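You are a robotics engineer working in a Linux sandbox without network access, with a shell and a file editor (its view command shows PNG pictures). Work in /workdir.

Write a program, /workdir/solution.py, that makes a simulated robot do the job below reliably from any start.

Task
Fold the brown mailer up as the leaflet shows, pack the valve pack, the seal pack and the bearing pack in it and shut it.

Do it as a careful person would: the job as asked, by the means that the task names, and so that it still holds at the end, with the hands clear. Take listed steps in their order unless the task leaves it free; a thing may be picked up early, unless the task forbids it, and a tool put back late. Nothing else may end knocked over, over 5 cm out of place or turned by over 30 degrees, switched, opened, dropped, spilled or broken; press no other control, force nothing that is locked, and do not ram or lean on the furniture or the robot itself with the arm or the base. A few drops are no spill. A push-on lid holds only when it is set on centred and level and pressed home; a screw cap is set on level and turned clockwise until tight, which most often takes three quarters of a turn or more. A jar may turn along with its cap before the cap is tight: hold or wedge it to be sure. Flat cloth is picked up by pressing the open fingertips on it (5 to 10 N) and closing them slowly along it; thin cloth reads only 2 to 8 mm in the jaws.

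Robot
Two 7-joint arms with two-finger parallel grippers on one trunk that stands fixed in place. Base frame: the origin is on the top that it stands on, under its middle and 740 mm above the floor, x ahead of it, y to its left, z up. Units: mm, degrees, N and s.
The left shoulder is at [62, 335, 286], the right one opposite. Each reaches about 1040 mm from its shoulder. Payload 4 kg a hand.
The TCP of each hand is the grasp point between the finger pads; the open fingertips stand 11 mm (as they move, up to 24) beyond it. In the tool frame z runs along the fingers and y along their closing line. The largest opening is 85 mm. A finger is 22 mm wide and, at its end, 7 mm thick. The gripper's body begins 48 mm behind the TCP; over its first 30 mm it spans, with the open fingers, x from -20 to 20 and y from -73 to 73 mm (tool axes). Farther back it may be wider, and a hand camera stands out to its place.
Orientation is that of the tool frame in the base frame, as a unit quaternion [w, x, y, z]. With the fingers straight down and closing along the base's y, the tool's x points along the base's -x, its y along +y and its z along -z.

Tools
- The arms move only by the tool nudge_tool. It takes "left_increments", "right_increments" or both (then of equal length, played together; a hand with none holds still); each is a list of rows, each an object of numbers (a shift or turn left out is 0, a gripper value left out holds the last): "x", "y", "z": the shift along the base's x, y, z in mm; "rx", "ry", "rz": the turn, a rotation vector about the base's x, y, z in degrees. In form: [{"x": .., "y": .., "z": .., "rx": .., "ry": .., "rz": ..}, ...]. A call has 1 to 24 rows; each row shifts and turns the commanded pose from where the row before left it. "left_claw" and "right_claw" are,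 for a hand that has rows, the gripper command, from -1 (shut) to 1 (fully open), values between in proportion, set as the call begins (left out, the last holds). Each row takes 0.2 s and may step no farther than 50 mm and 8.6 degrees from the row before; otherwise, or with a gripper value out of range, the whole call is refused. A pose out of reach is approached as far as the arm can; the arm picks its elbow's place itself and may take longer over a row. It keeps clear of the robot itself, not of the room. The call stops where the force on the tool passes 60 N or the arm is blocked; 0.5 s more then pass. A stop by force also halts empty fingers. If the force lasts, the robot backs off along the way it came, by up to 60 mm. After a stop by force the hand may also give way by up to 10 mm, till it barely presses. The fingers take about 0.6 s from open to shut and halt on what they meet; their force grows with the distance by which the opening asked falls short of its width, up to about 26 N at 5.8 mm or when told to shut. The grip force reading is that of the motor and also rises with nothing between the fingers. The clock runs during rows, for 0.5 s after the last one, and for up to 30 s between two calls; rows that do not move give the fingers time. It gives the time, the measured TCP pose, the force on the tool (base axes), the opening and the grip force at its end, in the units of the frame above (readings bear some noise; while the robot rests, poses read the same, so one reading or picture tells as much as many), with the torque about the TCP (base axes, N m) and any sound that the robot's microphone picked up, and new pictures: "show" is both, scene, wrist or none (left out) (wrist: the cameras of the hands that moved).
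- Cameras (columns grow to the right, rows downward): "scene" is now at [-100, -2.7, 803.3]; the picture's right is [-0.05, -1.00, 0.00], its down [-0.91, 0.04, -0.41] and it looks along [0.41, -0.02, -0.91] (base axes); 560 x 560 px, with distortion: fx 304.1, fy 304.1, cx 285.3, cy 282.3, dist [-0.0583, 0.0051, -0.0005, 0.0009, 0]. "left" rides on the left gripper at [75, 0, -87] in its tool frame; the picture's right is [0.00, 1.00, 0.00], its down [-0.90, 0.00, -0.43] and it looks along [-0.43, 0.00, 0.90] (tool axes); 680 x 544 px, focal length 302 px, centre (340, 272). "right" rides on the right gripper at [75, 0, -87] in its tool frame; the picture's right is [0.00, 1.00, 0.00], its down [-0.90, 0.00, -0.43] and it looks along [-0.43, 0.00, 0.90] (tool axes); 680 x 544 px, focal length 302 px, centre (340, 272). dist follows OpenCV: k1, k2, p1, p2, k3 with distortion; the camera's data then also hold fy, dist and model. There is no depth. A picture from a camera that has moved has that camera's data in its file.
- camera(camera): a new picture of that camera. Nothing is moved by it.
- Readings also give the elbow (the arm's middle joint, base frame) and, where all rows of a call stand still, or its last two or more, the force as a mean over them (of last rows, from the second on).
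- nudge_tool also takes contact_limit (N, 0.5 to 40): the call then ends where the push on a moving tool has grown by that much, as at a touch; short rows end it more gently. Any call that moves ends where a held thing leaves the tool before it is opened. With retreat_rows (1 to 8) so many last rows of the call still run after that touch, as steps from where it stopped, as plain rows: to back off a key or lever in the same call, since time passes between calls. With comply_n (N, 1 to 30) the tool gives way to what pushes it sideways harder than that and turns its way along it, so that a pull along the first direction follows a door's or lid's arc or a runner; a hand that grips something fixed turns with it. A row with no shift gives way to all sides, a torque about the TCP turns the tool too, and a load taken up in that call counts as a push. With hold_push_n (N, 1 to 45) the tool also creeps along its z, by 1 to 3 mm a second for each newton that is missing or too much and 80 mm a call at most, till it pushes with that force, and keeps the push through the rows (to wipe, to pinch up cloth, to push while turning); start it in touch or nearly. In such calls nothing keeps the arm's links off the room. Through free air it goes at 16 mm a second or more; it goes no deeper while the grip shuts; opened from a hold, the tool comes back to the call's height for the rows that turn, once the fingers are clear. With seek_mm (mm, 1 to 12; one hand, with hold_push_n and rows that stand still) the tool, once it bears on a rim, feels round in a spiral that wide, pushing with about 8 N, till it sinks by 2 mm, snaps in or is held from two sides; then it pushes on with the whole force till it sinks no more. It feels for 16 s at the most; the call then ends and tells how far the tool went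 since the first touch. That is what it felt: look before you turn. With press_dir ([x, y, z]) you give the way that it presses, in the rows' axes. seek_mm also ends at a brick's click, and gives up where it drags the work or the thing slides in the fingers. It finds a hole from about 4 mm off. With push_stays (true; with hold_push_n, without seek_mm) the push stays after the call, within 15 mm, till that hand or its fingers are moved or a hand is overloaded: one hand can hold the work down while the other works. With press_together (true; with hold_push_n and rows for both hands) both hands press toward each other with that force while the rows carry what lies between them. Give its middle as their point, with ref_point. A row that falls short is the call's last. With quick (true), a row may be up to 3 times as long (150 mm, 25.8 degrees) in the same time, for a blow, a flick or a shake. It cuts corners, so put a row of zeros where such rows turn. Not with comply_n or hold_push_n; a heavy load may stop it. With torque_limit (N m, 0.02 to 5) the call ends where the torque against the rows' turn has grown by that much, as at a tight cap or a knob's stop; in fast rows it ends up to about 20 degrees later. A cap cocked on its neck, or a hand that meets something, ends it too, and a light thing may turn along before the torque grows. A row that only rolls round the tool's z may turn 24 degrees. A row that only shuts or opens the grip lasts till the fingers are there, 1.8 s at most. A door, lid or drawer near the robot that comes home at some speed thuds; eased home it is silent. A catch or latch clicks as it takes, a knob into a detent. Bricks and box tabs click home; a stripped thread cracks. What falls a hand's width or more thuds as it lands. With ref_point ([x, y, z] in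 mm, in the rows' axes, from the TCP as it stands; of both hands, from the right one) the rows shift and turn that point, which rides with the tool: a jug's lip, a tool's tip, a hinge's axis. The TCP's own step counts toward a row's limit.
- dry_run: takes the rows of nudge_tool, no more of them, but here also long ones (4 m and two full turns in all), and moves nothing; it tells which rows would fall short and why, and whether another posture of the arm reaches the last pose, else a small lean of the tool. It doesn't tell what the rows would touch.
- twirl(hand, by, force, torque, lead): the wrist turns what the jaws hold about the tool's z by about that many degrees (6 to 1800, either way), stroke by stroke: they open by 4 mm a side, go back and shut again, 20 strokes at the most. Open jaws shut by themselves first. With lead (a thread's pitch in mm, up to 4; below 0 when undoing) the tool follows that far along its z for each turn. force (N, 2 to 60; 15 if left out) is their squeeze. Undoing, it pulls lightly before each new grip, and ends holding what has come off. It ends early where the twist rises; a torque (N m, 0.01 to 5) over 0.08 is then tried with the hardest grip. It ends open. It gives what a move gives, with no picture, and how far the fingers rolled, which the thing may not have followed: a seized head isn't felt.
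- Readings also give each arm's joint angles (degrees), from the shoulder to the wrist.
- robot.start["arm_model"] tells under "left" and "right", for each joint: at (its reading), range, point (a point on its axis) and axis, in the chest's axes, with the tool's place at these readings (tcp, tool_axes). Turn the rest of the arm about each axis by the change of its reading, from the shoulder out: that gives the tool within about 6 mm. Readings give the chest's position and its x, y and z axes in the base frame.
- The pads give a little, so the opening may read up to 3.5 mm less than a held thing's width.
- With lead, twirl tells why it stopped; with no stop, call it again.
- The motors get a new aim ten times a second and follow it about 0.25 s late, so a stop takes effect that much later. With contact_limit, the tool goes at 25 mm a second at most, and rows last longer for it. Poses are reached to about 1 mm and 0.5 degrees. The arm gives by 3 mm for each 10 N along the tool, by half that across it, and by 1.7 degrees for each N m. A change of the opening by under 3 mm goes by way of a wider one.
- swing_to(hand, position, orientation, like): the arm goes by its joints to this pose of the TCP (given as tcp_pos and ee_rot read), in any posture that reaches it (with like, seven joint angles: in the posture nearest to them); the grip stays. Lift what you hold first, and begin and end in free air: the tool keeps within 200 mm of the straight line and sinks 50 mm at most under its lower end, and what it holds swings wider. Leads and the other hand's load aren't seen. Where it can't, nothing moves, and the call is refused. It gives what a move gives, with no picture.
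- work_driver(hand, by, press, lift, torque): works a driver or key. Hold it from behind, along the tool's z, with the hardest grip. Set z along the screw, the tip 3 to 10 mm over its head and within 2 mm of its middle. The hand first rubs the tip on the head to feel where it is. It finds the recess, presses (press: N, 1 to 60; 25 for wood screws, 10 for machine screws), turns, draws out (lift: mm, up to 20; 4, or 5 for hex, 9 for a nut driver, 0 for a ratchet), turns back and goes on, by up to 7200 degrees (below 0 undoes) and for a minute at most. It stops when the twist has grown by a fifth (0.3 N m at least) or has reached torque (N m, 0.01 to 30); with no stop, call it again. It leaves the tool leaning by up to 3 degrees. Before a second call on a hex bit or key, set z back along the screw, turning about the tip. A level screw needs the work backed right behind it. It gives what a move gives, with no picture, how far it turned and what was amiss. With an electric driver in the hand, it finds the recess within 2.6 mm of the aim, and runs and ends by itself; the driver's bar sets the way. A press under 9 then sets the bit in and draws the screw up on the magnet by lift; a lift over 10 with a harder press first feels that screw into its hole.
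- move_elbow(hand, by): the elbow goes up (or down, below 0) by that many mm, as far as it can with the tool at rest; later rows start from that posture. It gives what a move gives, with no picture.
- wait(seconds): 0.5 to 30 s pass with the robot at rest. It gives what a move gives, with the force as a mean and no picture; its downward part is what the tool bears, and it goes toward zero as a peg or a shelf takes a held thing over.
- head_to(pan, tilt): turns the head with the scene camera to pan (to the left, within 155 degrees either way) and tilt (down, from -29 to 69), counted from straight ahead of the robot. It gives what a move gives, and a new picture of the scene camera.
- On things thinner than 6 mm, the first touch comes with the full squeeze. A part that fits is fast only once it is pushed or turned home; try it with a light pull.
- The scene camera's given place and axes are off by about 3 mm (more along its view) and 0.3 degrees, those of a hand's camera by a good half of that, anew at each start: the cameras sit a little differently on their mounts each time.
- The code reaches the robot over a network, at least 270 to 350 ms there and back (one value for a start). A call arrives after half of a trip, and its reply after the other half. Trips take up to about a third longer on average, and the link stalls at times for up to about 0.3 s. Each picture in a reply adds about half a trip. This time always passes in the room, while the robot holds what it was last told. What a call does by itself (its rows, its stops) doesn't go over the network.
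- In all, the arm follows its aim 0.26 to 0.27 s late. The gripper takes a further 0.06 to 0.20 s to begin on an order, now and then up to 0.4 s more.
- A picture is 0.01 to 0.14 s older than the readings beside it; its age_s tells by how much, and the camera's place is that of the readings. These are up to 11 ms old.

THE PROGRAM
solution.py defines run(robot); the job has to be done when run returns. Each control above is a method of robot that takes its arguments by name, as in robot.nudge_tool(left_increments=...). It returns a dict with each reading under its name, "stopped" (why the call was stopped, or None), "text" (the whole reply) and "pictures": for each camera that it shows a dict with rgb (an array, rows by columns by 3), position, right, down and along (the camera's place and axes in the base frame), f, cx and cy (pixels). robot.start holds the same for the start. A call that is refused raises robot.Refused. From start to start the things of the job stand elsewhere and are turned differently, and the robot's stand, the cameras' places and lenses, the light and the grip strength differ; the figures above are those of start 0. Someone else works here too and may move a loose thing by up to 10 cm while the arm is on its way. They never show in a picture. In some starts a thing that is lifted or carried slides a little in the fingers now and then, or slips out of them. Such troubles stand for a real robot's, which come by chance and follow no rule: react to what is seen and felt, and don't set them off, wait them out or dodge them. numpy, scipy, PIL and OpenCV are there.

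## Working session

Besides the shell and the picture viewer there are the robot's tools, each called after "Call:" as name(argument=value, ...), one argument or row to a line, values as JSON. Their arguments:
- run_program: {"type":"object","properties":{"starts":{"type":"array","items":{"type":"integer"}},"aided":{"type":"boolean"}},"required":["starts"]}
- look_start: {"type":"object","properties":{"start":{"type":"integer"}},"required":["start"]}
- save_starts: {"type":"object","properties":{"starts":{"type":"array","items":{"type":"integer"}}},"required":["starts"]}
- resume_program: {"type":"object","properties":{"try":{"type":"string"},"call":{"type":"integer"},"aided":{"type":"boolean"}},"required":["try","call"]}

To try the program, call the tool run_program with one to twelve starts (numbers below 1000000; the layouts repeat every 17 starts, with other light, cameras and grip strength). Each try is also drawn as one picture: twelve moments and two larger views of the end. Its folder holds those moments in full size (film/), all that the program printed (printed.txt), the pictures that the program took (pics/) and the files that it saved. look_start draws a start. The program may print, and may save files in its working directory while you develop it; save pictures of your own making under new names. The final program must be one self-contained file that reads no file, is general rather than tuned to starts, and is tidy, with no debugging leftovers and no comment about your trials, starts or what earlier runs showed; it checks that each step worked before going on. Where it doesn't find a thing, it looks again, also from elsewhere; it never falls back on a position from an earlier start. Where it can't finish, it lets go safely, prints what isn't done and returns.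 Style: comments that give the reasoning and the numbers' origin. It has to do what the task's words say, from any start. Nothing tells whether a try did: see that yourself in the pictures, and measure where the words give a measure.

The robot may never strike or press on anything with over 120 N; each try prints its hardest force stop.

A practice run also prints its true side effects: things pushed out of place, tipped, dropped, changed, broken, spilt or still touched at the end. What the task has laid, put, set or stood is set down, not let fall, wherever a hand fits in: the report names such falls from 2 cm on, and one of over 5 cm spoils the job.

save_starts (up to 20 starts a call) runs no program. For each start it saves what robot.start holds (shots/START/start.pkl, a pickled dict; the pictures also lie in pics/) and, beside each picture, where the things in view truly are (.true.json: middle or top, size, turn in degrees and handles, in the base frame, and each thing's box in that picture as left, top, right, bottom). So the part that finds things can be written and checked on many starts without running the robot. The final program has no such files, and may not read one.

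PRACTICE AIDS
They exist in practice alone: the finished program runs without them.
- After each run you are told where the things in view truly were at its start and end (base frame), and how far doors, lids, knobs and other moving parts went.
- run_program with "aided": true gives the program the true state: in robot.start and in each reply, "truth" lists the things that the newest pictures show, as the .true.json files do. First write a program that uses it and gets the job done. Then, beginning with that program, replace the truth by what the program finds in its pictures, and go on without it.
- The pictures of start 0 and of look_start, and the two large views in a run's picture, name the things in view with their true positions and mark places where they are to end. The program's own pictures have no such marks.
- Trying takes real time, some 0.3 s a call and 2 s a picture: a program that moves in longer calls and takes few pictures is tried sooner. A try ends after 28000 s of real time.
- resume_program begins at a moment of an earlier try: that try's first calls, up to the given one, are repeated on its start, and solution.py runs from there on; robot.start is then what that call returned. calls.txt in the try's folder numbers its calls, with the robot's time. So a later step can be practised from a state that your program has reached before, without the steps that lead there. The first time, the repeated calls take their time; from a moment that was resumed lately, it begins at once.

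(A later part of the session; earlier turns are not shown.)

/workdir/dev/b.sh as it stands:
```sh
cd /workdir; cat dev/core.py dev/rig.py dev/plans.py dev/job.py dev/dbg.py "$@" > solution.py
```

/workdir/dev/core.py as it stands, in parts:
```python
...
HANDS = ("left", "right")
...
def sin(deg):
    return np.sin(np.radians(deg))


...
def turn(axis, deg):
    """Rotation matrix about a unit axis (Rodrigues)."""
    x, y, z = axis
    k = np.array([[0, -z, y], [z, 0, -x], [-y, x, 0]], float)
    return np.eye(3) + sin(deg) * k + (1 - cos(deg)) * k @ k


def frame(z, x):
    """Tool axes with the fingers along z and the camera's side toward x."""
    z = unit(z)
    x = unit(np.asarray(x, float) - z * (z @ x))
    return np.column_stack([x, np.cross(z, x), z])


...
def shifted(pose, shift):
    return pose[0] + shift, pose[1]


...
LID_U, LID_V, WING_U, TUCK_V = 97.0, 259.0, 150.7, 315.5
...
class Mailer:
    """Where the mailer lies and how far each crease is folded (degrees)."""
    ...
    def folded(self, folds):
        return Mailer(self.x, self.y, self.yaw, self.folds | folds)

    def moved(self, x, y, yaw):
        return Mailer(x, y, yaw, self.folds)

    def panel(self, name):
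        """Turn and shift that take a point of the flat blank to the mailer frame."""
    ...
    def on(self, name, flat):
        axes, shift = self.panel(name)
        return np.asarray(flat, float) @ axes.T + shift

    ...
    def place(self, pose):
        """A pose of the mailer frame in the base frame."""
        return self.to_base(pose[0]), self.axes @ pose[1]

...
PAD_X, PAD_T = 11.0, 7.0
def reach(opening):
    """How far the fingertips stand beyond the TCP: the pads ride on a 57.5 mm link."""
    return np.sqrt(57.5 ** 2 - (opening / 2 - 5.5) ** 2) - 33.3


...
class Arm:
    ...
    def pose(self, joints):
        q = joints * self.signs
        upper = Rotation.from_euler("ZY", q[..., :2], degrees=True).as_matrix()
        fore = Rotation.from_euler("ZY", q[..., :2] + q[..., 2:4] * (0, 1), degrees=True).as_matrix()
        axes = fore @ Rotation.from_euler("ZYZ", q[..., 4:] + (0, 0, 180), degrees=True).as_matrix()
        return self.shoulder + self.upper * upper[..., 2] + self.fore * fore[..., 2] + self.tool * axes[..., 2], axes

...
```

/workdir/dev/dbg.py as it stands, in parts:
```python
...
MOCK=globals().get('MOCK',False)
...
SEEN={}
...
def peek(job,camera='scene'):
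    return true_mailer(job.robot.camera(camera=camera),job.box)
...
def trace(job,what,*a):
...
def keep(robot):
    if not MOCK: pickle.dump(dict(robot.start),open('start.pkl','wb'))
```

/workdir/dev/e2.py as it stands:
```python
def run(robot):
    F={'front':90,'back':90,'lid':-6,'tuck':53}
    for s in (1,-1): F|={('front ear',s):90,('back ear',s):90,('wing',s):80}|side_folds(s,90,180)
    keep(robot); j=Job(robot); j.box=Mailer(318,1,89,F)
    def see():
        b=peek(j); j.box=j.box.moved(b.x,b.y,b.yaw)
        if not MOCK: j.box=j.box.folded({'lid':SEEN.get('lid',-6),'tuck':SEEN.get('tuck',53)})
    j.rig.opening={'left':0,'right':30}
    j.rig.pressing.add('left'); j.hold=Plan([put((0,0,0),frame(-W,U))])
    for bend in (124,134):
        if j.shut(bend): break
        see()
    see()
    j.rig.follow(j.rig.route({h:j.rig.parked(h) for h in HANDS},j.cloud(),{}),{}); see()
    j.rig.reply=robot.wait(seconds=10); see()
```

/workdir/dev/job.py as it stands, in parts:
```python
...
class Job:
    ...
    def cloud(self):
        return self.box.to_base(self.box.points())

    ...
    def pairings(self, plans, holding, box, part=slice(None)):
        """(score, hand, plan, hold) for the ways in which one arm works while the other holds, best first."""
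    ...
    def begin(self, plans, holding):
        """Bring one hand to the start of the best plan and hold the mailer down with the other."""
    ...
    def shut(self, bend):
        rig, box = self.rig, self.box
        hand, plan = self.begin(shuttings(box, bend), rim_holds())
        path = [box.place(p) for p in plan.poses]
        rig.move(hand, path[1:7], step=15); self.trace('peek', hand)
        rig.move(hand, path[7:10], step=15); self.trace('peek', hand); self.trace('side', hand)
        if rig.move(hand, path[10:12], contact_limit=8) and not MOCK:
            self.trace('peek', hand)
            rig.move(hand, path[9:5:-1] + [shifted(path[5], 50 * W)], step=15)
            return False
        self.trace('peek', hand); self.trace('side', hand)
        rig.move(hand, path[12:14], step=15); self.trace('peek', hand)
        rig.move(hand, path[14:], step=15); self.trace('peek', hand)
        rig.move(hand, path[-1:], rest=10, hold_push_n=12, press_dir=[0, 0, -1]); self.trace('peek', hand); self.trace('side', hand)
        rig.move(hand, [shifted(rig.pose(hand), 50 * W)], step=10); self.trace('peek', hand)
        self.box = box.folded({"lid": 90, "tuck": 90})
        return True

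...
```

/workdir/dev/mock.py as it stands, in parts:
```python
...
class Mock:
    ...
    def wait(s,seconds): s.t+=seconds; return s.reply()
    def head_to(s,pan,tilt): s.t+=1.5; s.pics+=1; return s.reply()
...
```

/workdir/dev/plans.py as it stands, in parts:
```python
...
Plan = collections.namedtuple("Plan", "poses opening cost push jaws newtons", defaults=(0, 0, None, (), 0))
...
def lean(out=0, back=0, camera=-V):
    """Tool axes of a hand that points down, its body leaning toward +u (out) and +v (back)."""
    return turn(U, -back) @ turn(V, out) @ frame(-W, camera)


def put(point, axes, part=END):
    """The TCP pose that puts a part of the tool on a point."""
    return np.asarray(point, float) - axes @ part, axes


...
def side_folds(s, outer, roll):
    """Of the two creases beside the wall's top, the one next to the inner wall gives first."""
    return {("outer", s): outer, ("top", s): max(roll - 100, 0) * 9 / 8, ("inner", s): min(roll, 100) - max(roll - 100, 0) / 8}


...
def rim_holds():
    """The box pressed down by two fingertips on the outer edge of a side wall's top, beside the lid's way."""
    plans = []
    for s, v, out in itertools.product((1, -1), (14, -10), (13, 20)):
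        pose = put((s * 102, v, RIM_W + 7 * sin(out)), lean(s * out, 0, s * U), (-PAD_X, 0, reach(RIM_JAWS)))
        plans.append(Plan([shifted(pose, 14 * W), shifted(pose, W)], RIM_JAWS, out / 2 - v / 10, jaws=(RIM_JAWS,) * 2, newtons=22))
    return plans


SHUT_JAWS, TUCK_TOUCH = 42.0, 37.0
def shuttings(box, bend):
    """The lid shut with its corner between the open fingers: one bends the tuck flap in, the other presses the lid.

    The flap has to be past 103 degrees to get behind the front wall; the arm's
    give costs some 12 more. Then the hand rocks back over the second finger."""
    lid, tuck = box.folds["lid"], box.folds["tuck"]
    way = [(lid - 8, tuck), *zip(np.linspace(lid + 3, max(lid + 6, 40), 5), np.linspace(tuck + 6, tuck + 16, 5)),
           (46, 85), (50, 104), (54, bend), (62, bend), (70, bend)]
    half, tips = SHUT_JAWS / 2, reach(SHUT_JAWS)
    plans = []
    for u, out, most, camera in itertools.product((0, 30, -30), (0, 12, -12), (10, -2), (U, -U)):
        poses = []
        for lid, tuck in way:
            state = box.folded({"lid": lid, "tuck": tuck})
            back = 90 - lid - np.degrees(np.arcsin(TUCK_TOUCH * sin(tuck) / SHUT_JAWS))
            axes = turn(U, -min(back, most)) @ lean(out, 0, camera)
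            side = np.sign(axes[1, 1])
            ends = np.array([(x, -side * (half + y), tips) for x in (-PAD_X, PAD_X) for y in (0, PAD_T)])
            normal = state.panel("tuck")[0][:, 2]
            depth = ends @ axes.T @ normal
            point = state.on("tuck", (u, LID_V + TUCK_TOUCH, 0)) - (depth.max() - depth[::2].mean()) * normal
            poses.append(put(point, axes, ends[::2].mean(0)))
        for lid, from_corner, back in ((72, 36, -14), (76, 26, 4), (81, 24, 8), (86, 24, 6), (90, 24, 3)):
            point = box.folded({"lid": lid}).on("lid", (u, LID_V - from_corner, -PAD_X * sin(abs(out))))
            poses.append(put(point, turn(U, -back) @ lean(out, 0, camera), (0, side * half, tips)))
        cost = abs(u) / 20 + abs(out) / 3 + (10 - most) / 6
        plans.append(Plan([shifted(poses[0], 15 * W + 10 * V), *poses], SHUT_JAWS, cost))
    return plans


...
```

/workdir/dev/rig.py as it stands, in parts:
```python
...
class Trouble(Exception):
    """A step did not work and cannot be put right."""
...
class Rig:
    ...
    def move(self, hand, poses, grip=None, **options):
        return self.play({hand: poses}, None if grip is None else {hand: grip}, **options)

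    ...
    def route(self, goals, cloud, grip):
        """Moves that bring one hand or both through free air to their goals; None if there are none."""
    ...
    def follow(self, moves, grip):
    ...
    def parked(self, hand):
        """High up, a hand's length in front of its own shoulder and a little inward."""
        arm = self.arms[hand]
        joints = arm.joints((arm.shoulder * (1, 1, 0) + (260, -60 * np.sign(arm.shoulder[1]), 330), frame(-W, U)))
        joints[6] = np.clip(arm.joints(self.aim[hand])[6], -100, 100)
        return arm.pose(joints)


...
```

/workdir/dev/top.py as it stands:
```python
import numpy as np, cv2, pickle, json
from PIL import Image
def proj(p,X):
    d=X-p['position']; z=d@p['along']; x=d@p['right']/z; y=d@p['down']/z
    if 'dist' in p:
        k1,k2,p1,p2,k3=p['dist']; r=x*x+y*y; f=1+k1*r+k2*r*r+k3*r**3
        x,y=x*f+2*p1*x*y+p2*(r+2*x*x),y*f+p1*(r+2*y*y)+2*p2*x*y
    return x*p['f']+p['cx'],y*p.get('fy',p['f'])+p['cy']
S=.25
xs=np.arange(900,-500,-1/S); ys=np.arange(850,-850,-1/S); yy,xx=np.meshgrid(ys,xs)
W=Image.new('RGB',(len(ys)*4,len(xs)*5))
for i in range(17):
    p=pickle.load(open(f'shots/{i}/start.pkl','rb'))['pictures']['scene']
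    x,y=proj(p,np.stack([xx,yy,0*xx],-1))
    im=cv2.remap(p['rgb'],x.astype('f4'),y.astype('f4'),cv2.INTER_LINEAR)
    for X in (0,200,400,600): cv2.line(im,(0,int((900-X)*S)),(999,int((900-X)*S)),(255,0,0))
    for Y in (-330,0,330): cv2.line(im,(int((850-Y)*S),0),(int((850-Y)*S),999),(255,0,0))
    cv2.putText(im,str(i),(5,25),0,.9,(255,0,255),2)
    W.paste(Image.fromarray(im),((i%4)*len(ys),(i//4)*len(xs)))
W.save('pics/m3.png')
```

View /workdir/pics/m.png

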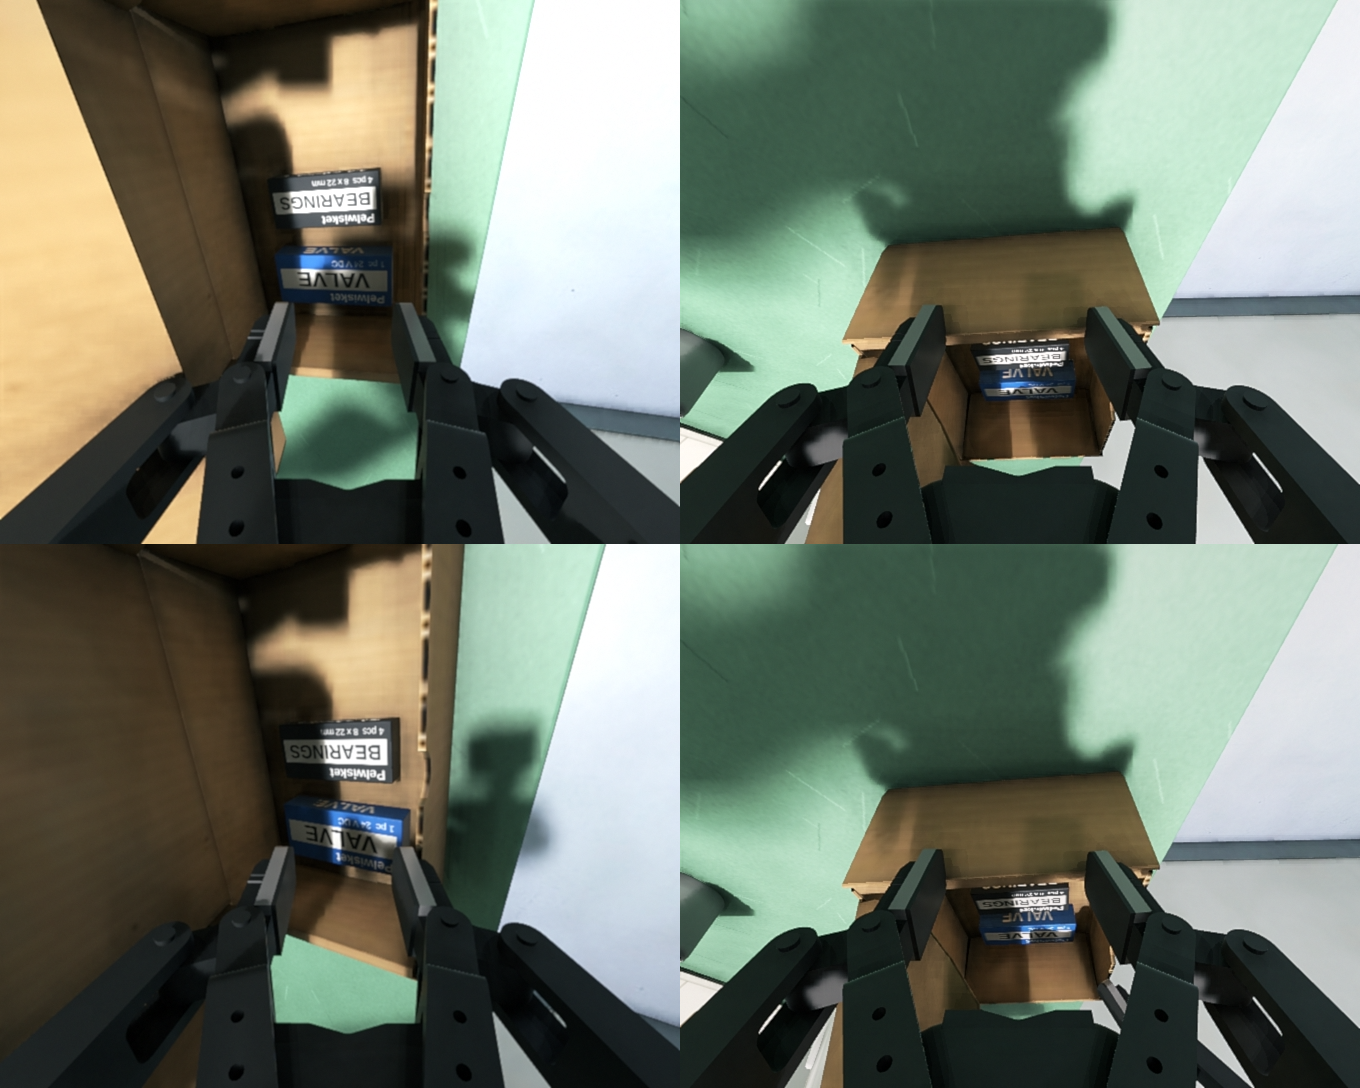

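```bash
cd /workdir && python3 - <<'E'
import re
p=open('dev/plans.py').read()
a=p.index("    lid, tuck = box.folds[\"lid\"], box.folds[\"tuck\"]\n    way = [(lid - 8")
b=p.index("        for lid, from_corner, back in ((72")
p=p[:a]+'''    lid, tuck = box.folds["lid"], box.folds["tuck"]
    way = [(lid - 8, tuck, 16), *zip(np.linspace(lid + 3, max(lid + 6, 44), 5), np.linspace(tuck + 3, tuck + 8, 5), (16, 16, 16, 17, 19)),
           (48, 80, 25), (51, 102, 32), (54, bend, TUCK_TOUCH), (62, bend, TUCK_TOUCH), (70, bend, TUCK_TOUCH)]
    half, tips = SHUT_JAWS / 2, reach(SHUT_JAWS)
    plans = []
    for u, out, most, camera in itertools.product((0, 30, -30), (0, 12, -12), (10, -2), (U, -U)):
        poses = []
        for lid, tuck, touch in way:
            state = box.folded({"lid": lid, "tuck": tuck})
            back = 90 - lid - np.degrees(np.arcsin(touch * sin(tuck) / SHUT_JAWS))
            axes = turn(U, -min(back, most)) @ lean(out, 0, camera)
            side = np.sign(axes[1, 1])
            ends = np.array([(x, -side * (half + y), tips) for x in (-PAD_X, PAD_X) for y in (0, PAD_T)])
            normal = state.panel("tuck")[0][:, 2]
            depth = ends @ axes.T @ normal
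            point = state.on("tuck", (u, LID_V + touch, 0)) - (depth.max() - depth[::2].mean()) * normal
            poses.append(put(point, axes, ends[::2].mean(0)))
'''+p[b:]
open('dev/plans.py','w').write(p)
j=open('dev/job.py').read()
j=j.replace('''        hand, plan = self.begin(shuttings(box, bend), rim_holds())
        path = [box.place(p) for p in plan.poses]
        rig.move(hand, path[1:7], step=15); self.trace('peek', hand)
''','''        hand, plan = self.begin(shuttings(box, bend), rim_holds())
        box = self.locate()
        path = [box.place(p) for p in plan.poses]
        rig.move(hand, path[:7], step=15); self.trace('peek', hand)
        if not MOCK and SEEN['lid'] < 30: raise Trouble('lid')
''')
open('dev/job.py','w').write(j)
d=open('dev/dbg.py').read()
d+='''
def locate(job):
    b=peek(job); job.box=job.box.moved(b.x,b.y,b.yaw); return job.box
Job.locate=locate
'''
open('dev/dbg.py','w').write(d)
E
sh dev/b.sh dev/e2.py; FROM=runs/043_start12/start.pkl python3 dev/mock.py 12 2>&1 | grep -v '^ '
```

```text
begin t=477 18 right lean(-0,10,+u)@[-30. 123. 216.] hold lean(20,-0,+u)@[110.  14.  61.]
start 12 sim 39 calls 18 pics 4 cpu 0.9
```

Call:
resume_program(
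  try="042_start12",
  call=254,
  aided=true,
)

```text
start 12: the program crashed; ended at 493 s after 8 calls; force stops 0; side effects: spares mailer lid is still touched; spares mailer flap is still touched; spares mailer right side is still touched; spares mailer right roll is still touched; picture: runs/044_start12/film.png
truly, at the start (base frame, mm): brown mailer middle [265.0, -62.0, 2.0], turned 105.0 degrees; valve pack middle [279.0, -392.0, 10.0], turned 102.0 degrees; brown mailer inside top [262.0, -63.0, 3.0], turned 105.0 degrees; seal pack middle [171.0, -310.0, 9.0], turned 112.0 degrees; bearing pack middle [71.0, 183.0, 9.0], turned 96.0 degrees; brown mailer left inner wall middle [320.0, -264.0, 2.0], turned to 0.0 degrees (shut 90.0, open 0.0); brown mailer front wall middle [360.0, -36.0, 2.0], turned to 0.0 degrees (shut 90.0, open 0.0); brown mailer left front ear middle [394.0, -167.0, 2.0], turned to -0.0 degrees (shut 90.0, open 0.0); brown mailer left wall top middle [311.0, -231.0, 2.0], turned to 0.0 degrees (shut 90.0, open 0.0); brown mailer left outer wall middle [302.0, -197.0, 2.0], turned to 0.0 degrees (shut 90.0, open 0.0); brown mailer right front ear middle [324.0, 93.0, 2.0], turned to -0.0 degrees (shut 90.0, open 0.0); brown mailer left back ear middle [207.0, -217.0, 2.0], turned to 0.0 degrees (shut 90.0, open 0.0)
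truly, at the end (base frame, mm): brown mailer middle [323.0, -2.0, 2.0], turned 102.0 degrees; valve pack middle [337.0, -57.0, 13.0], turned -170.0 degrees; seal pack middle [171.0, -310.0, 9.0], turned 112.0 degrees; bearing pack middle [324.0, -2.0, 12.0], turned -168.0 degrees; brown mailer right wall top middle [301.0, 101.0, 64.0], turned to 95.0 degrees (shut 90.0, open 0.0); brown mailer tuck flap middle [335.0, 1.0, 166.0], turned to 99.7 degrees (shut 90.0, open 0.0); brown mailer right outer wall middle [301.0, 104.0, 33.0], turned to 89.6 degrees (shut 90.0, open 0.0); brown mailer right lid wing middle [286.0, 95.0, 115.0], turned to 76.2 degrees (shut 90.0, open 0.0); brown mailer right back ear middle [266.0, 94.0, 31.0], turned to 89.6 degrees (shut 90.0, open 0.0); brown mailer lid middle [286.0, -10.0, 123.0], turned to 24.0 degrees (shut 90.0, open 0.0); brown mailer front wall middle [387.0, 11.0, 33.0], turned to 91.0 degrees (shut 90.0, open 0.0); brown mailer back wall middle [258.0, -15.0, 33.0], turned to 91.2 degrees (shut 90.0, open 0.0); brown mailer left inner wall middle [343.0, -101.0, 34.0], turned to 96.5 degrees (shut 90.0, open 0.0)
truly, parts that move: brown mailer left inner wall turns from 90 (shut) to 0 (open) degrees: 0 at the start, 0 to 96.5 on the way, 96.5 at the end; brown mailer front wall turns from 90 (shut) to 0 (open) degrees: 0 at the start, 0 to 91.1 on the way, 91 at the end; brown mailer left front ear turns from 90 (shut) to 0 (open) degrees: -0 at the start, -0 to -0 on the way, -0 at the end; brown mailer left wall top turns from 90 (shut) to 0 (open) degrees: 0 at the start, 0 to 82.9 on the way, 82.8 at the end; brown mailer left outer wall turns from 90 (shut) to 0 (open) degrees: 0 at the start, 0 to 0 on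 the way, 0 at the end; brown mailer right front ear turns from 90 (shut) to 0 (open) degrees: -0 at the start, -0 to -0 on the way, -0 at the end; brown mailer left back ear turns from 90 (shut) to 0 (open) degrees: 0 at the start, 0 to 0 on the way, 0 at the end; brown mailer right wall top turns from 90 (shut) to 0 (open) degrees: 92.5 at the start, 92.4 to 95 on the way, 95 at the end
begin t=477 18 right lean(-0,10,+u)@[-30. 123. 216.] hold lean(20,-0,+u)@[110.  14.  61.]
  [111.  12.  62.] F [ 0.3  0.1 24.6] w 65.4   T X=307 back=85 be+=90 bx=309 bz=12 front=91 i+=87 lid=-2 o+=90 sx=171 sy=-310 sz=9 t+=92 t-=83 tuck=53 vx=315 vy=-57 vz=13 w+=76 w-=82 yaw=94
   T 
  [-31. -17. 159.] F [-1.2  3.6  3.5] w 44.6 stopped in row 16 (left hand): the held thing left the tool; the comma   T X=323 Y=-2 back=91 bx=324 by=-2 i+=85 lid=24 t+=95 tuck=100 vx=337 yaw=102
Traceback (most recent call last):
  File "solution.py", line 1273, in run
    if j.shut(bend): break
       ~~~~~~^^^^^^
  File "solution.py", line 1163, in shut
    if not MOCK and SEEN['lid'] < 30: raise Trouble('lid')
                                      ^^^^^^^^^^^^^^^^^^^^
<run_path>.Trouble: lid
```

```bash
cd /workdir && tail -22 runs/042_start12/printed.txt | cut -c1-220; python3 -c "
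from PIL import Image
im=Image.open('runs/044_start12/film.png'); print(im.size); im.crop((640,600,1280,1000)).resize((1280,800)).save('pics/m.png')"
```

```text
begin t=428 26 right lean(-15,-12,+u)@[-131.   93.  155.] hold lean(0,3,+u)@[ -0.  75. 217.]
  [  0.  73. 218.] F [ 2.7  0.8 13.3] w 2.7   T X=320 bx=322 bz=14 lid=1 tilt=2 tuck=-3
  [-124.   29.  152.] F [-1.9  1.5 -0.2] w 0.0   T X=319 Y=3 bx=321 by=3 bz=12 lid=0 o-=90 tilt=0 w-=72 yaw=90
  [-65.  31. 152.] F [ 0.  -1.2 -0.7] w 0.0   T by=2 bz=13 tilt=1 w-=139
  [-66.  32. 152.] F [-0.4 -1.2 -0.6] w 0.0   T Y=2 yaw=89
  [-128.   33.  153.] F [-0.7  0.4  0.2] w 0.0   T w-=83
   T 
begin t=458 20 right lean(-20,-0,+u)@[-17.  66. 264.] hold lean(25,-14,+u)@[113.  26.  68.]
  [111.  26.  64.] F [ 1.2  1.2 15.1] w 0.0   T bz=12 lid=5 tilt=0 tuck=-1 w+=75
  [ -1.  66. 218.] F [-0.5 -0.2  0.5] w 3.1   T lid=1
  [ -1.  90. 188.] F [-1.4 -1.3  2.8] w 2.8   T X=318 Y=1 back=85 bx=320 by=1 lid=-14 tuck=107
  [-16.  41. 240.] F [ 0.1  0.4 -0.8] w 30.0   T lid=-2 tuck=53
   T 
begin t=476 33 right lean(-12,10,+u)@[-30. 116. 230.] hold lean(25,-14,+u)@[113.  26.  68.]
  [-30.   5. 188.] F [0.3 2.1 2. ] w 37.0   T back=91 lid=19 tuck=68 w+=78
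  [-30. -31. 159.] F [-0.7  1.2  1.2] w 37.0   T lid=39 tuck=70 w+=87 w-=87
  [-30. -37. 114.] F [-0.6 -4.8  4.3] w 38.6   T X=315 Y=0 bx=317 by=0 lid=58 w+=88 w-=88 yaw=88
  [-30. -42.  97.] F [-2.5 -0.  25.3] w 43.3   T lid=64
  [-30. -49.  90.] F [-0.4 -2.3  1.3] w 37.4 stopped in row 5 (right hand): the held thing left the tool; the comma   T X=313 bx=315 by=-1 front=86 lid=74 tuck=65 yaw=87
  [-31. -47. 139.] F [0.5 0.1 0.2] w 37.0   T lid=51 tuck=59
   T 
   T Y=-1 lid=43 tuck=57 yaw=86
(1280, 1000)
```

View /workdir/pics/m.png

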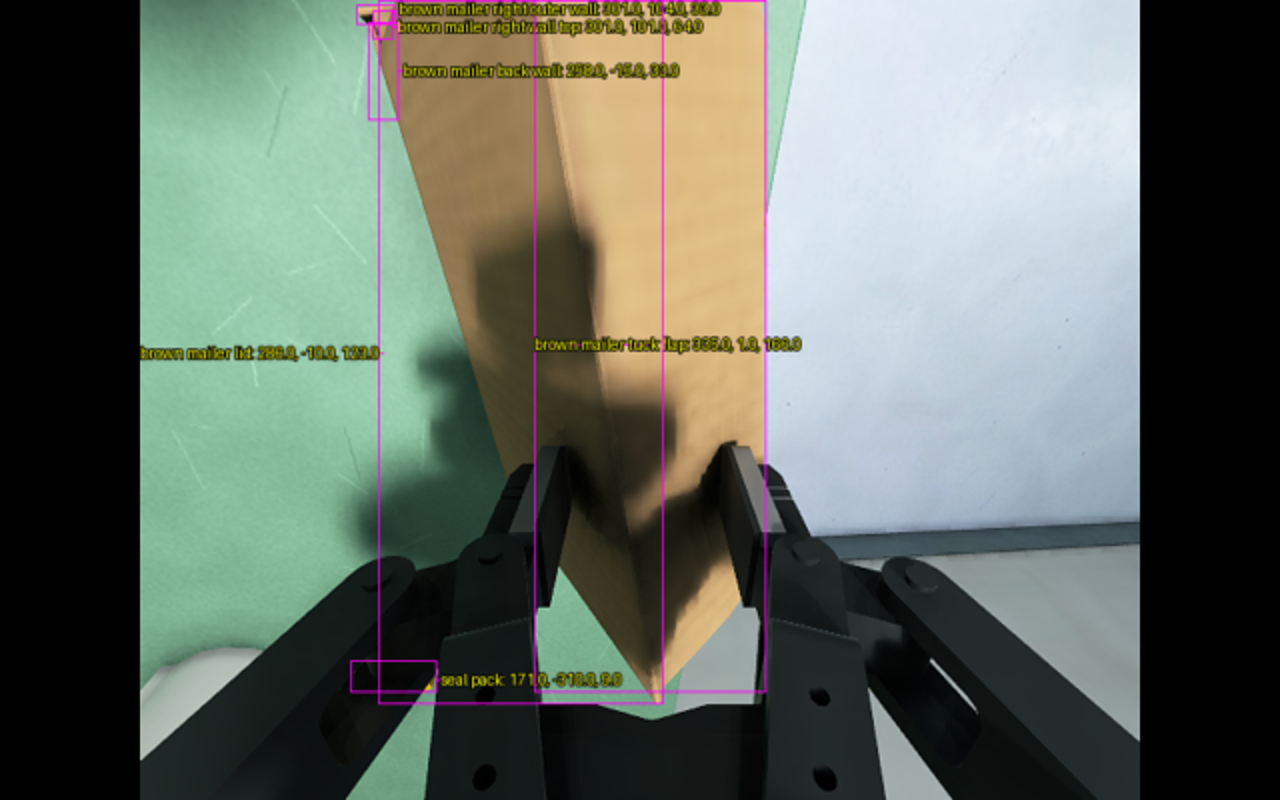

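```bash
cd /workdir && grep -n -A6 'begin t=39\|begin t=40' runs/042_start12/printed.txt | cut -c1-200
cat > dev/e2.py <<'E'
def run(robot):
    F={'front':90,'back':90,'lid':-4,'tuck':53}
    for s in (1,-1): F|={('front ear',s):90,('back ear',s):90,('wing',s):80}|side_folds(s,90,180)
    keep(robot); j=Job(robot); j.box=Mailer(318,1,89,F); rig=j.rig
    def see():
        b=peek(j); j.box=j.box.moved(b.x,b.y,b.yaw)
        if not MOCK: j.box=j.box.folded({'lid':SEEN.get('lid',-6),'tuck':SEEN.get('tuck',53)})
    j.rig.opening={'left':0,'right':30}
    j.rig.pressing.add('left'); j.hold=Plan([put((0,0,0),frame(-W,U))])
    _,hand,plan,hold=j.pairings(shuttings(j.box,124),rim_holds(),j.box)[0]
    path=[j.box.place(p) for p in plan.poses]
    rig.follow(rig.route({hand:path[0]},j.cloud(),{hand:42}),{hand:42})
    rig.move(hand,path[1:7],step=15); j.trace('peek',hand)
    rig.move(hand,[shifted(path[6],(25,0,-32))],rest=20); j.trace('peek',hand)
    rig.move(hand,[shifted(path[5],60*W)],step=15); j.trace('peek',hand)
    if MOCK: j.box=j.box.folded({'lid':30})
    rig.move('left',[shifted(rig.pose('left'),20*W)]); see()
    for bend in (124,134):
        if j.shut(bend): break
        see()
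    see()
    j.rig.follow(j.rig.route({h:j.rig.parked(h) for h in HANDS},j.cloud(),{}),{}); see()
    j.rig.reply=robot.wait(seconds=10); see()
E
sed -i 's/jaws=(RIM_JAWS,) \* 2, newtons=22/jaws=(RIM_JAWS,) * 2, newtons=32/' dev/plans.py
sh dev/b.sh dev/e2.py; FROM=runs/043_start12/start.pkl python3 dev/mock.py 12 2>&1 | grep -v '^ '
```

```text
30:begin t=395 27 left lean(15,-12,+u)@[131.  89. 156.] hold lean(-0,3,+u)@[  0.  75. 217.]
31-  [  0.  73. 216.] F [-4.5 -0.7 12.4] w 3.5   T X=324 bx=327 by=-1 lid=1 tuck=-4 w+=3
32-  [123.  26. 152.] F [1.8 1.7 1.3] w 0.0   T bx=326 w+=74 yaw=87
33-  [ 66.  30. 152.] F [-0.4 -2.4 -0.7] w 0.0   T w+=135
34-  [ 66.  30. 152.] F [ 0.9 -0.8  0.2] w 0.0   T Y=0
35-  [126.  29. 151.] F [ 0.9 -0.9  0.3] w 0.0   T X=322 Y=2 bx=324 by=2 front=91 lid=2 w+=73 yaw=89
36-   T 
begin t=16 19 right lean(-0,10,+u)@[-30.  33. 200.] hold lean(20,-0,+u)@[110.  14.  61.]
start 12 sim 50 calls 23 pics 5 cpu 1.5
```

Call:
resume_program(
  try="042_start12",
  call=254,
  aided=true,
)

```text
start 12: the program ran to its end; ended at 543 s after 40 calls; force stops 0; side effects: none; picture: runs/045_start12/film.png
truly, at the start (base frame, mm): brown mailer middle [265.0, -62.0, 2.0], turned 105.0 degrees; valve pack middle [279.0, -392.0, 10.0], turned 102.0 degrees; brown mailer inside top [262.0, -63.0, 3.0], turned 105.0 degrees; seal pack middle [171.0, -310.0, 9.0], turned 112.0 degrees; bearing pack middle [71.0, 183.0, 9.0], turned 96.0 degrees; brown mailer left inner wall middle [320.0, -264.0, 2.0], turned to 0.0 degrees (shut 90.0, open 0.0); brown mailer front wall middle [360.0, -36.0, 2.0], turned to 0.0 degrees (shut 90.0, open 0.0); brown mailer left front ear middle [394.0, -167.0, 2.0], turned to -0.0 degrees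 (shut 90.0, open 0.0); brown mailer left wall top middle [311.0, -231.0, 2.0], turned to 0.0 degrees (shut 90.0, open 0.0); brown mailer left outer wall middle [302.0, -197.0, 2.0], turned to 0.0 degrees (shut 90.0, open 0.0); brown mailer right front ear middle [324.0, 93.0, 2.0], turned to -0.0 degrees (shut 90.0, open 0.0); brown mailer left back ear middle [207.0, -217.0, 2.0], turned to 0.0 degrees (shut 90.0, open 0.0)
truly, at the end (base frame, mm): brown mailer middle [315.0, 1.0, 2.0], turned 87.0 degrees; seal pack middle [171.0, -310.0, 9.0], turned 112.0 degrees; brown mailer left wall top middle [310.0, -105.0, 65.0], turned to 82.8 degrees (shut 90.0, open 0.0); brown mailer right wall top middle [320.0, 106.0, 64.0], turned to 92.3 degrees (shut 90.0, open 0.0); brown mailer left outer wall middle [310.0, -108.0, 33.0], turned to 89.6 degrees (shut 90.0, open 0.0); brown mailer right outer wall middle [320.0, 109.0, 33.0], turned to 89.6 degrees (shut 90.0, open 0.0); brown mailer right lid wing middle [314.0, 98.0, 38.0], turned to 89.0 degrees (shut 90.0, open 0.0); brown mailer left lid wing middle [305.0, -96.0, 38.0], turned to 89.1 degrees (shut 90.0, open 0.0); brown mailer right back ear middle [281.0, 107.0, 34.0], turned to 89.5 degrees (shut 90.0, open 0.0); brown mailer left inner wall middle [311.0, -101.0, 34.0], turned to 96.5 degrees (shut 90.0, open 0.0); brown mailer right inner wall middle [320.0, 102.0, 33.0], turned to 87.0 degrees (shut 90.0, open 0.0); brown mailer lid middle [308.0, 1.0, 62.0], turned to 96.9 degrees (shut 90.0, open 0.0); brown mailer front wall middle [381.0, -3.0, 33.0], turned to 91.0 degrees (shut 90.0, open 0.0); brown mailer tuck flap middle [376.0, -2.0, 32.0], turned to 82.1 degrees (shut 90.0, open 0.0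); brown mailer back wall middle [246.0, 4.0, 33.0], turned to 85.1 degrees (shut 90.0, open 0.0)
truly, parts that move: brown mailer left inner wall turns from 90 (shut) to 0 (open) degrees: 0 at the start, 0 to 96.5 on the way, 96.5 at the end; brown mailer front wall turns from 90 (shut) to 0 (open) degrees: 0 at the start, 0 to 91.1 on the way, 91 at the end; brown mailer left front ear turns from 90 (shut) to 0 (open) degrees: -0 at the start, -0 to 89.6 on the way, 89.6 at the end; brown mailer left wall top turns from 90 (shut) to 0 (open) degrees: 0 at the start, 0 to 82.9 on the way, 82.8 at the end; brown mailer left outer wall turns from 90 (shut) to 0 (open) degrees: 0 at the start, 0 to 89.6 on the way, 89.6 at the end; brown mailer right front ear turns from 90 (shut) to 0 (open) degrees: -0 at the start, -0 to -0 on the way, -0 at the end; brown mailer left back ear turns from 90 (shut) to 0 (open) degrees: 0 at the start, 0 to 0 on the way, 0 at the end; brown mailer right wall top turns from 90 (shut) to 0 (open) degrees: 92.5 at the start, 92.3 to 93 on the way, 92.3 at the end
  [-31. -23. 152.] F [-0.6 -0.1  2.9] w 42.5   T X=318 Y=1 back=91 be+=90 bx=320 by=1 bz=12 front=91 i+=87 lid=38 o+=90 sx=171 sy=-310 sz=9 t+=93 t-=83 tuck=70 vx=320 vy=-56 vz=13 w+=87 w-=87 yaw=89
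  [-30. -48. 119.] F [-0.4  1.4  1.4] w 42.1   T fe-=90 lid=60 tuck=57 w+=88 w-=88
  [-31.  -1. 231.] F [ 0.1 -0.6 -0.1] w 42.1   T lid=36 w+=87 w-=86
   T 
begin t=496 19 right lean(-0,10,+u)@[-30.  19. 191.] hold lean(20,-0,+u)@[110.  14.  61.]
  [111.  13.  63.] F [ 0.2  3.  34.4] w 66.6   T 
   T 
  [-29. -22. 148.] F [0.5 0.  0.5] w 42.1   T lid=45 w-=88
  [-30. -26. 110.] F [-2.7 -8.3  3.7] w 43.6   T X=316 bx=318 by=0 i-=96 lid=70 tuck=99 vx=317 vy=-57 w+=88 yaw=88
  side   T back=85 o-=90
  other [-3.4  0.5 32.2]   T 
  [-31. -34.  83.] F [-2.  -7.   1.4] w 43.2   T X=315 lid=85 tuck=96 yaw=87
  side   T 
  other [-4.1  1.1 32.5]   T 
  [-29. -54.  91.] F [-0.   1.1 -0.2] w 42.0   T tuck=93
  [-29. -60.  66.] F [-0.2 -0.3  2. ] w 42.0   T lid=95 tuck=84
  [-29. -59.  62.] F [-3.   3.6 12.3] w 43.0   T lid=97 tuck=82
  side   T 
  other [-4.5  0.  32. ]   T 
  [-29. -60. 111.] F [-0.5 -0.9 -0.8] w 42.1   T 
   T 
   T 
   T
```

```bash
cd /workdir && python3 - <<'E'
p=open('dev/plans.py').read()
a=p.index("    way = [(lid - 8, tuck, 16)")
b=p.index("    half, tips = SHUT_JAWS / 2")
p=p[:a]+'''    way = [(lid - 8, tuck), *zip(np.linspace(lid + 3, max(lid + 6, 40), 5), np.linspace(tuck + 6, tuck + 18, 5)),
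           (45, 87), (49, 105), (53, bend), (62, bend), (70, bend)]
'''+p[b:]
p=p.replace("for lid, tuck, touch in way:","for lid, tuck in way:").replace("touch * sin(tuck)","TUCK_TOUCH * sin(tuck)").replace("LID_V + touch","LID_V + TUCK_TOUCH")
open('dev/plans.py','w').write(p)
E
python3 dev/top.py; cat dev/lay.py
```

```text
import sys,json,pickle
exec(open('dev/core.py').read())
from PIL import Image
exec(open('dev/top.py').read().split('S=.25')[0])
S=.27
xs=np.arange(850,-450,-1/S); ys=np.arange(800,-700,-1/S); yy,xx=np.meshgrid(ys,xs)
Wd=Image.new('RGB',(len(ys)*5,len(xs)*4))
px=lambda P:np.array([[(800-p[1])*S,(850-p[0])*S] for p in P]).round().astype(np.int32)
for i in range(17):
    p=pickle.load(open(f'shots/{i}/start.pkl','rb'))['pictures']['scene']
    x,y=proj(p,np.stack([xx,yy,0*xx],-1))
    im=cv2.remap(p['rgb'],x.astype('f4'),y.astype('f4'),cv2.INTER_LINEAR)
    T={}
    for c in ('scene','left','right'):
        for t in json.load(open(f'shots/{i}/pics/000_{c}.true.json'))['things']: T[t['name']]=t
    m=T['brown mailer']; M=Mailer(*m['centre'][:2],m['yaw'])
    for n,pn in PANELS.items(): cv2.polylines(im,[px(M.to_base([(*q,0) for q in pn[3]]))],True,(255,255,0))
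    for n,t in T.items():
        if 'pack' in n or n=='leaflet':
            a,b=t['size'][:2]; R=turn(W,t['yaw']); cv2.polylines(im,[px([t['centre']+R@(s*a/2,r*b/2,0) for s,r in((1,1),(1,-1),(-1,-1),(-1,1))])],True,(255,0,0),2)
    for c in ((0,0),(62,335),(62,-335)): cv2.circle(im,tuple(px([c])[0].tolist()),13,(0,255,255),1)
    cv2.putText(im,str(i),(5,25),0,.9,(255,0,255),2)
    Wd.paste(Image.fromarray(im),((i%5)*len(ys),(i//5)*len(xs)))
    print(i,[(n[:4],t['centre'][:2],t['yaw']) for n,t in T.items() if 'pack' in n or n=='leaflet'])
Wd.save('pics/lay.png')
```

View /workdir/pics/m3.png

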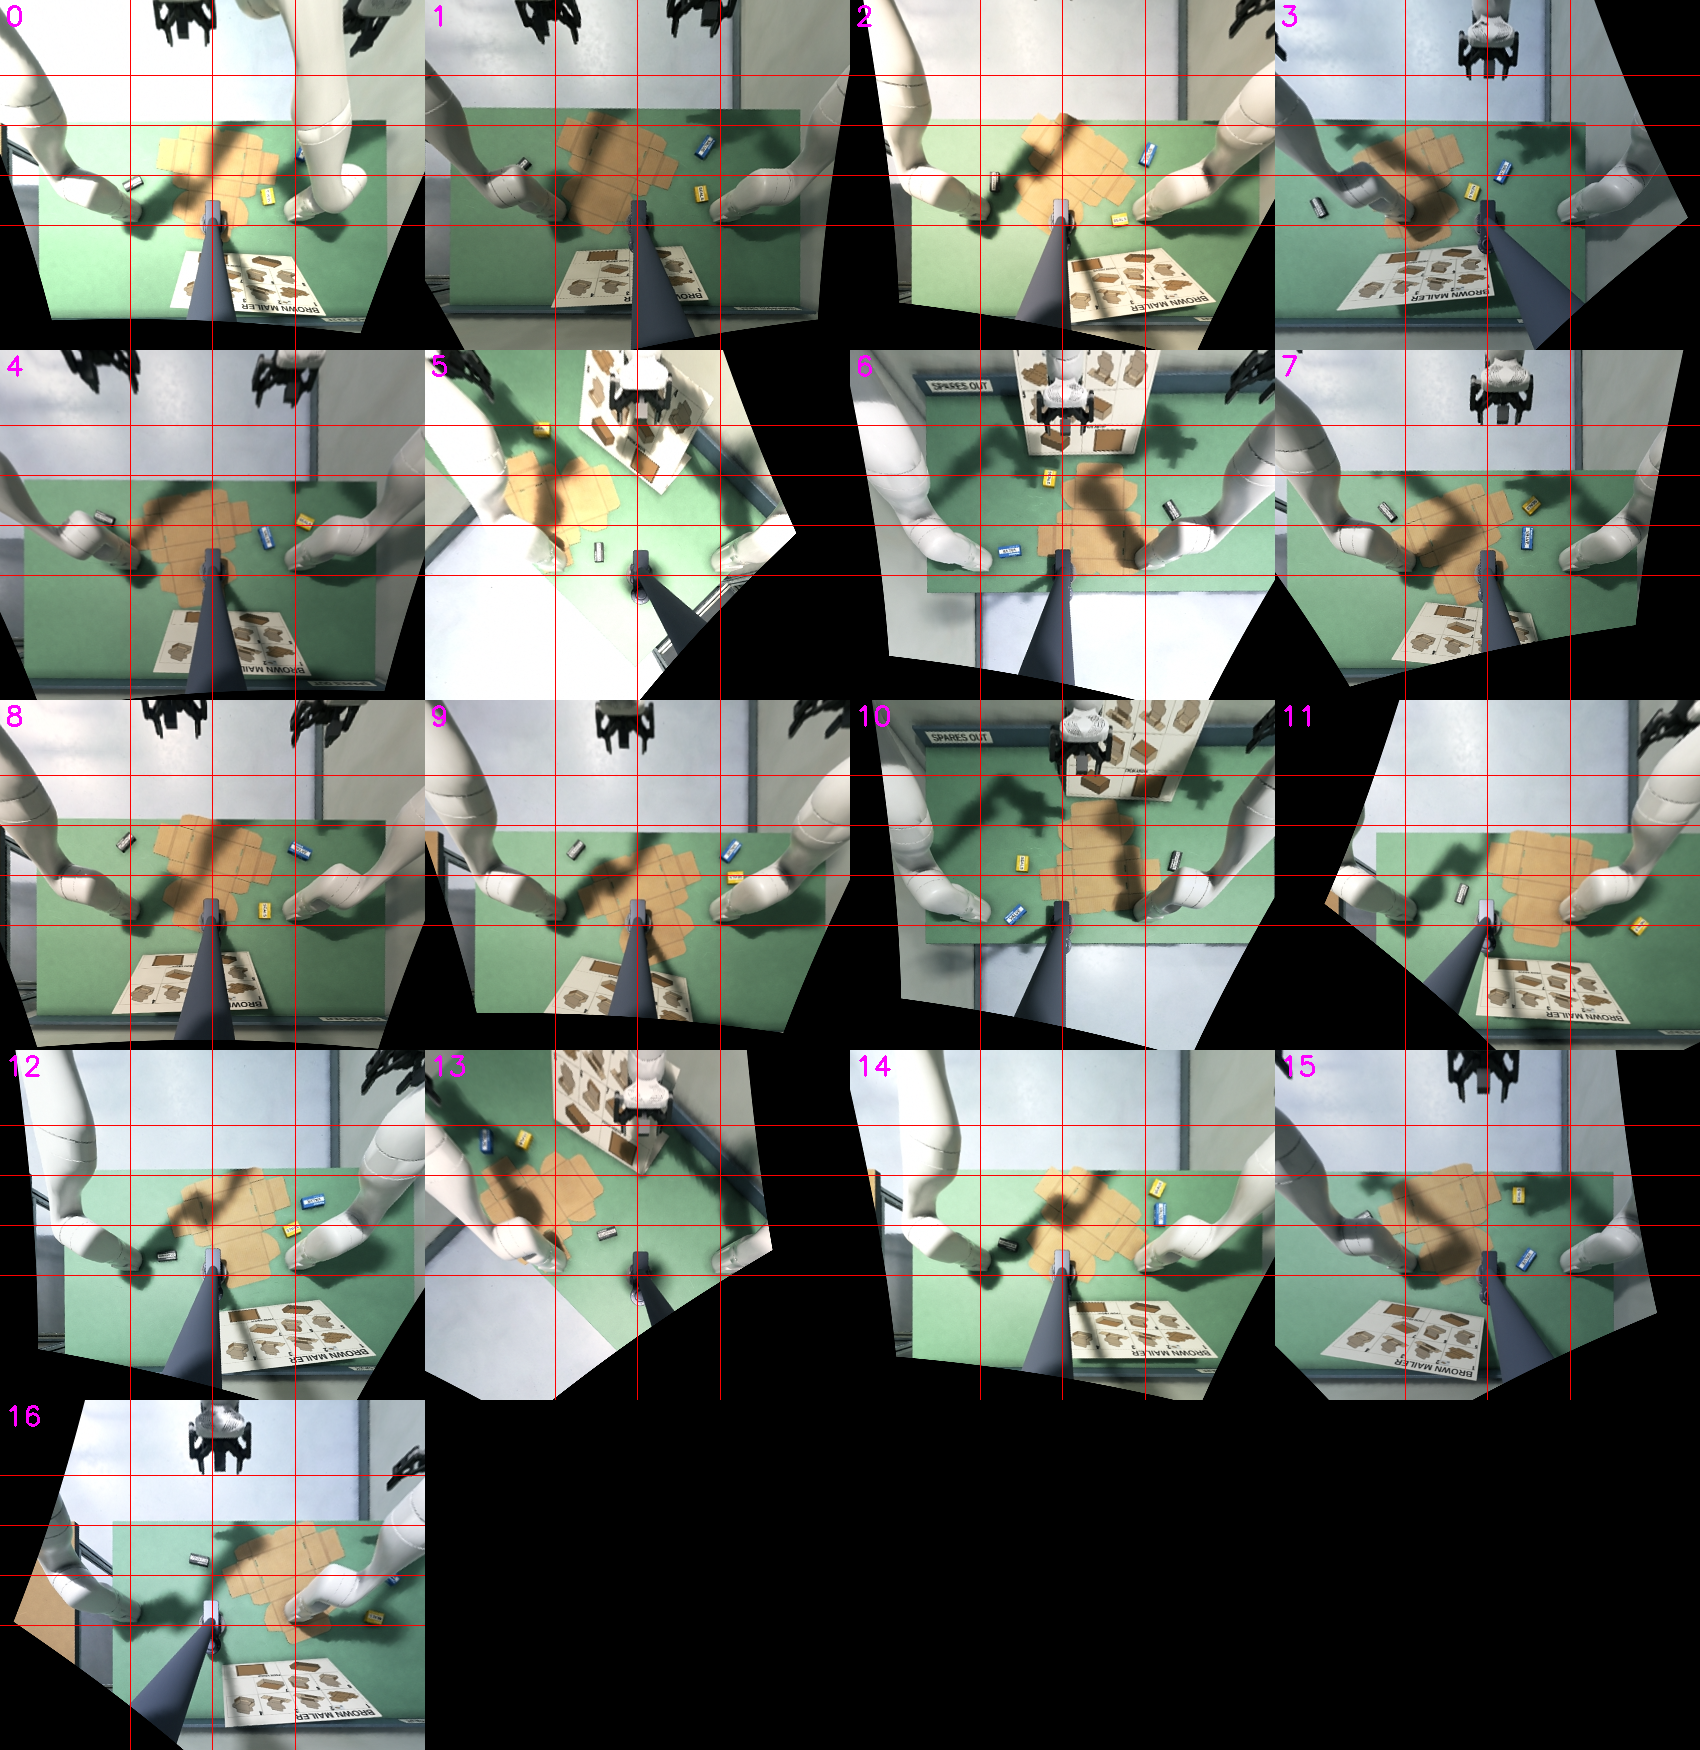

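```bash
cd /workdir && cat > solution.py <<'E'
import pickle
def run(robot):
    out=[dict(robot.start)]
    for pan,tilt in ((-70,60),(70,60),(0,62)):
        out.append(robot.head_to(pan=pan,tilt=tilt))
    robot.wait(seconds=30)
    pickle.dump(out,open('views.pkl','wb'))
E
```

```text
(no output)
```

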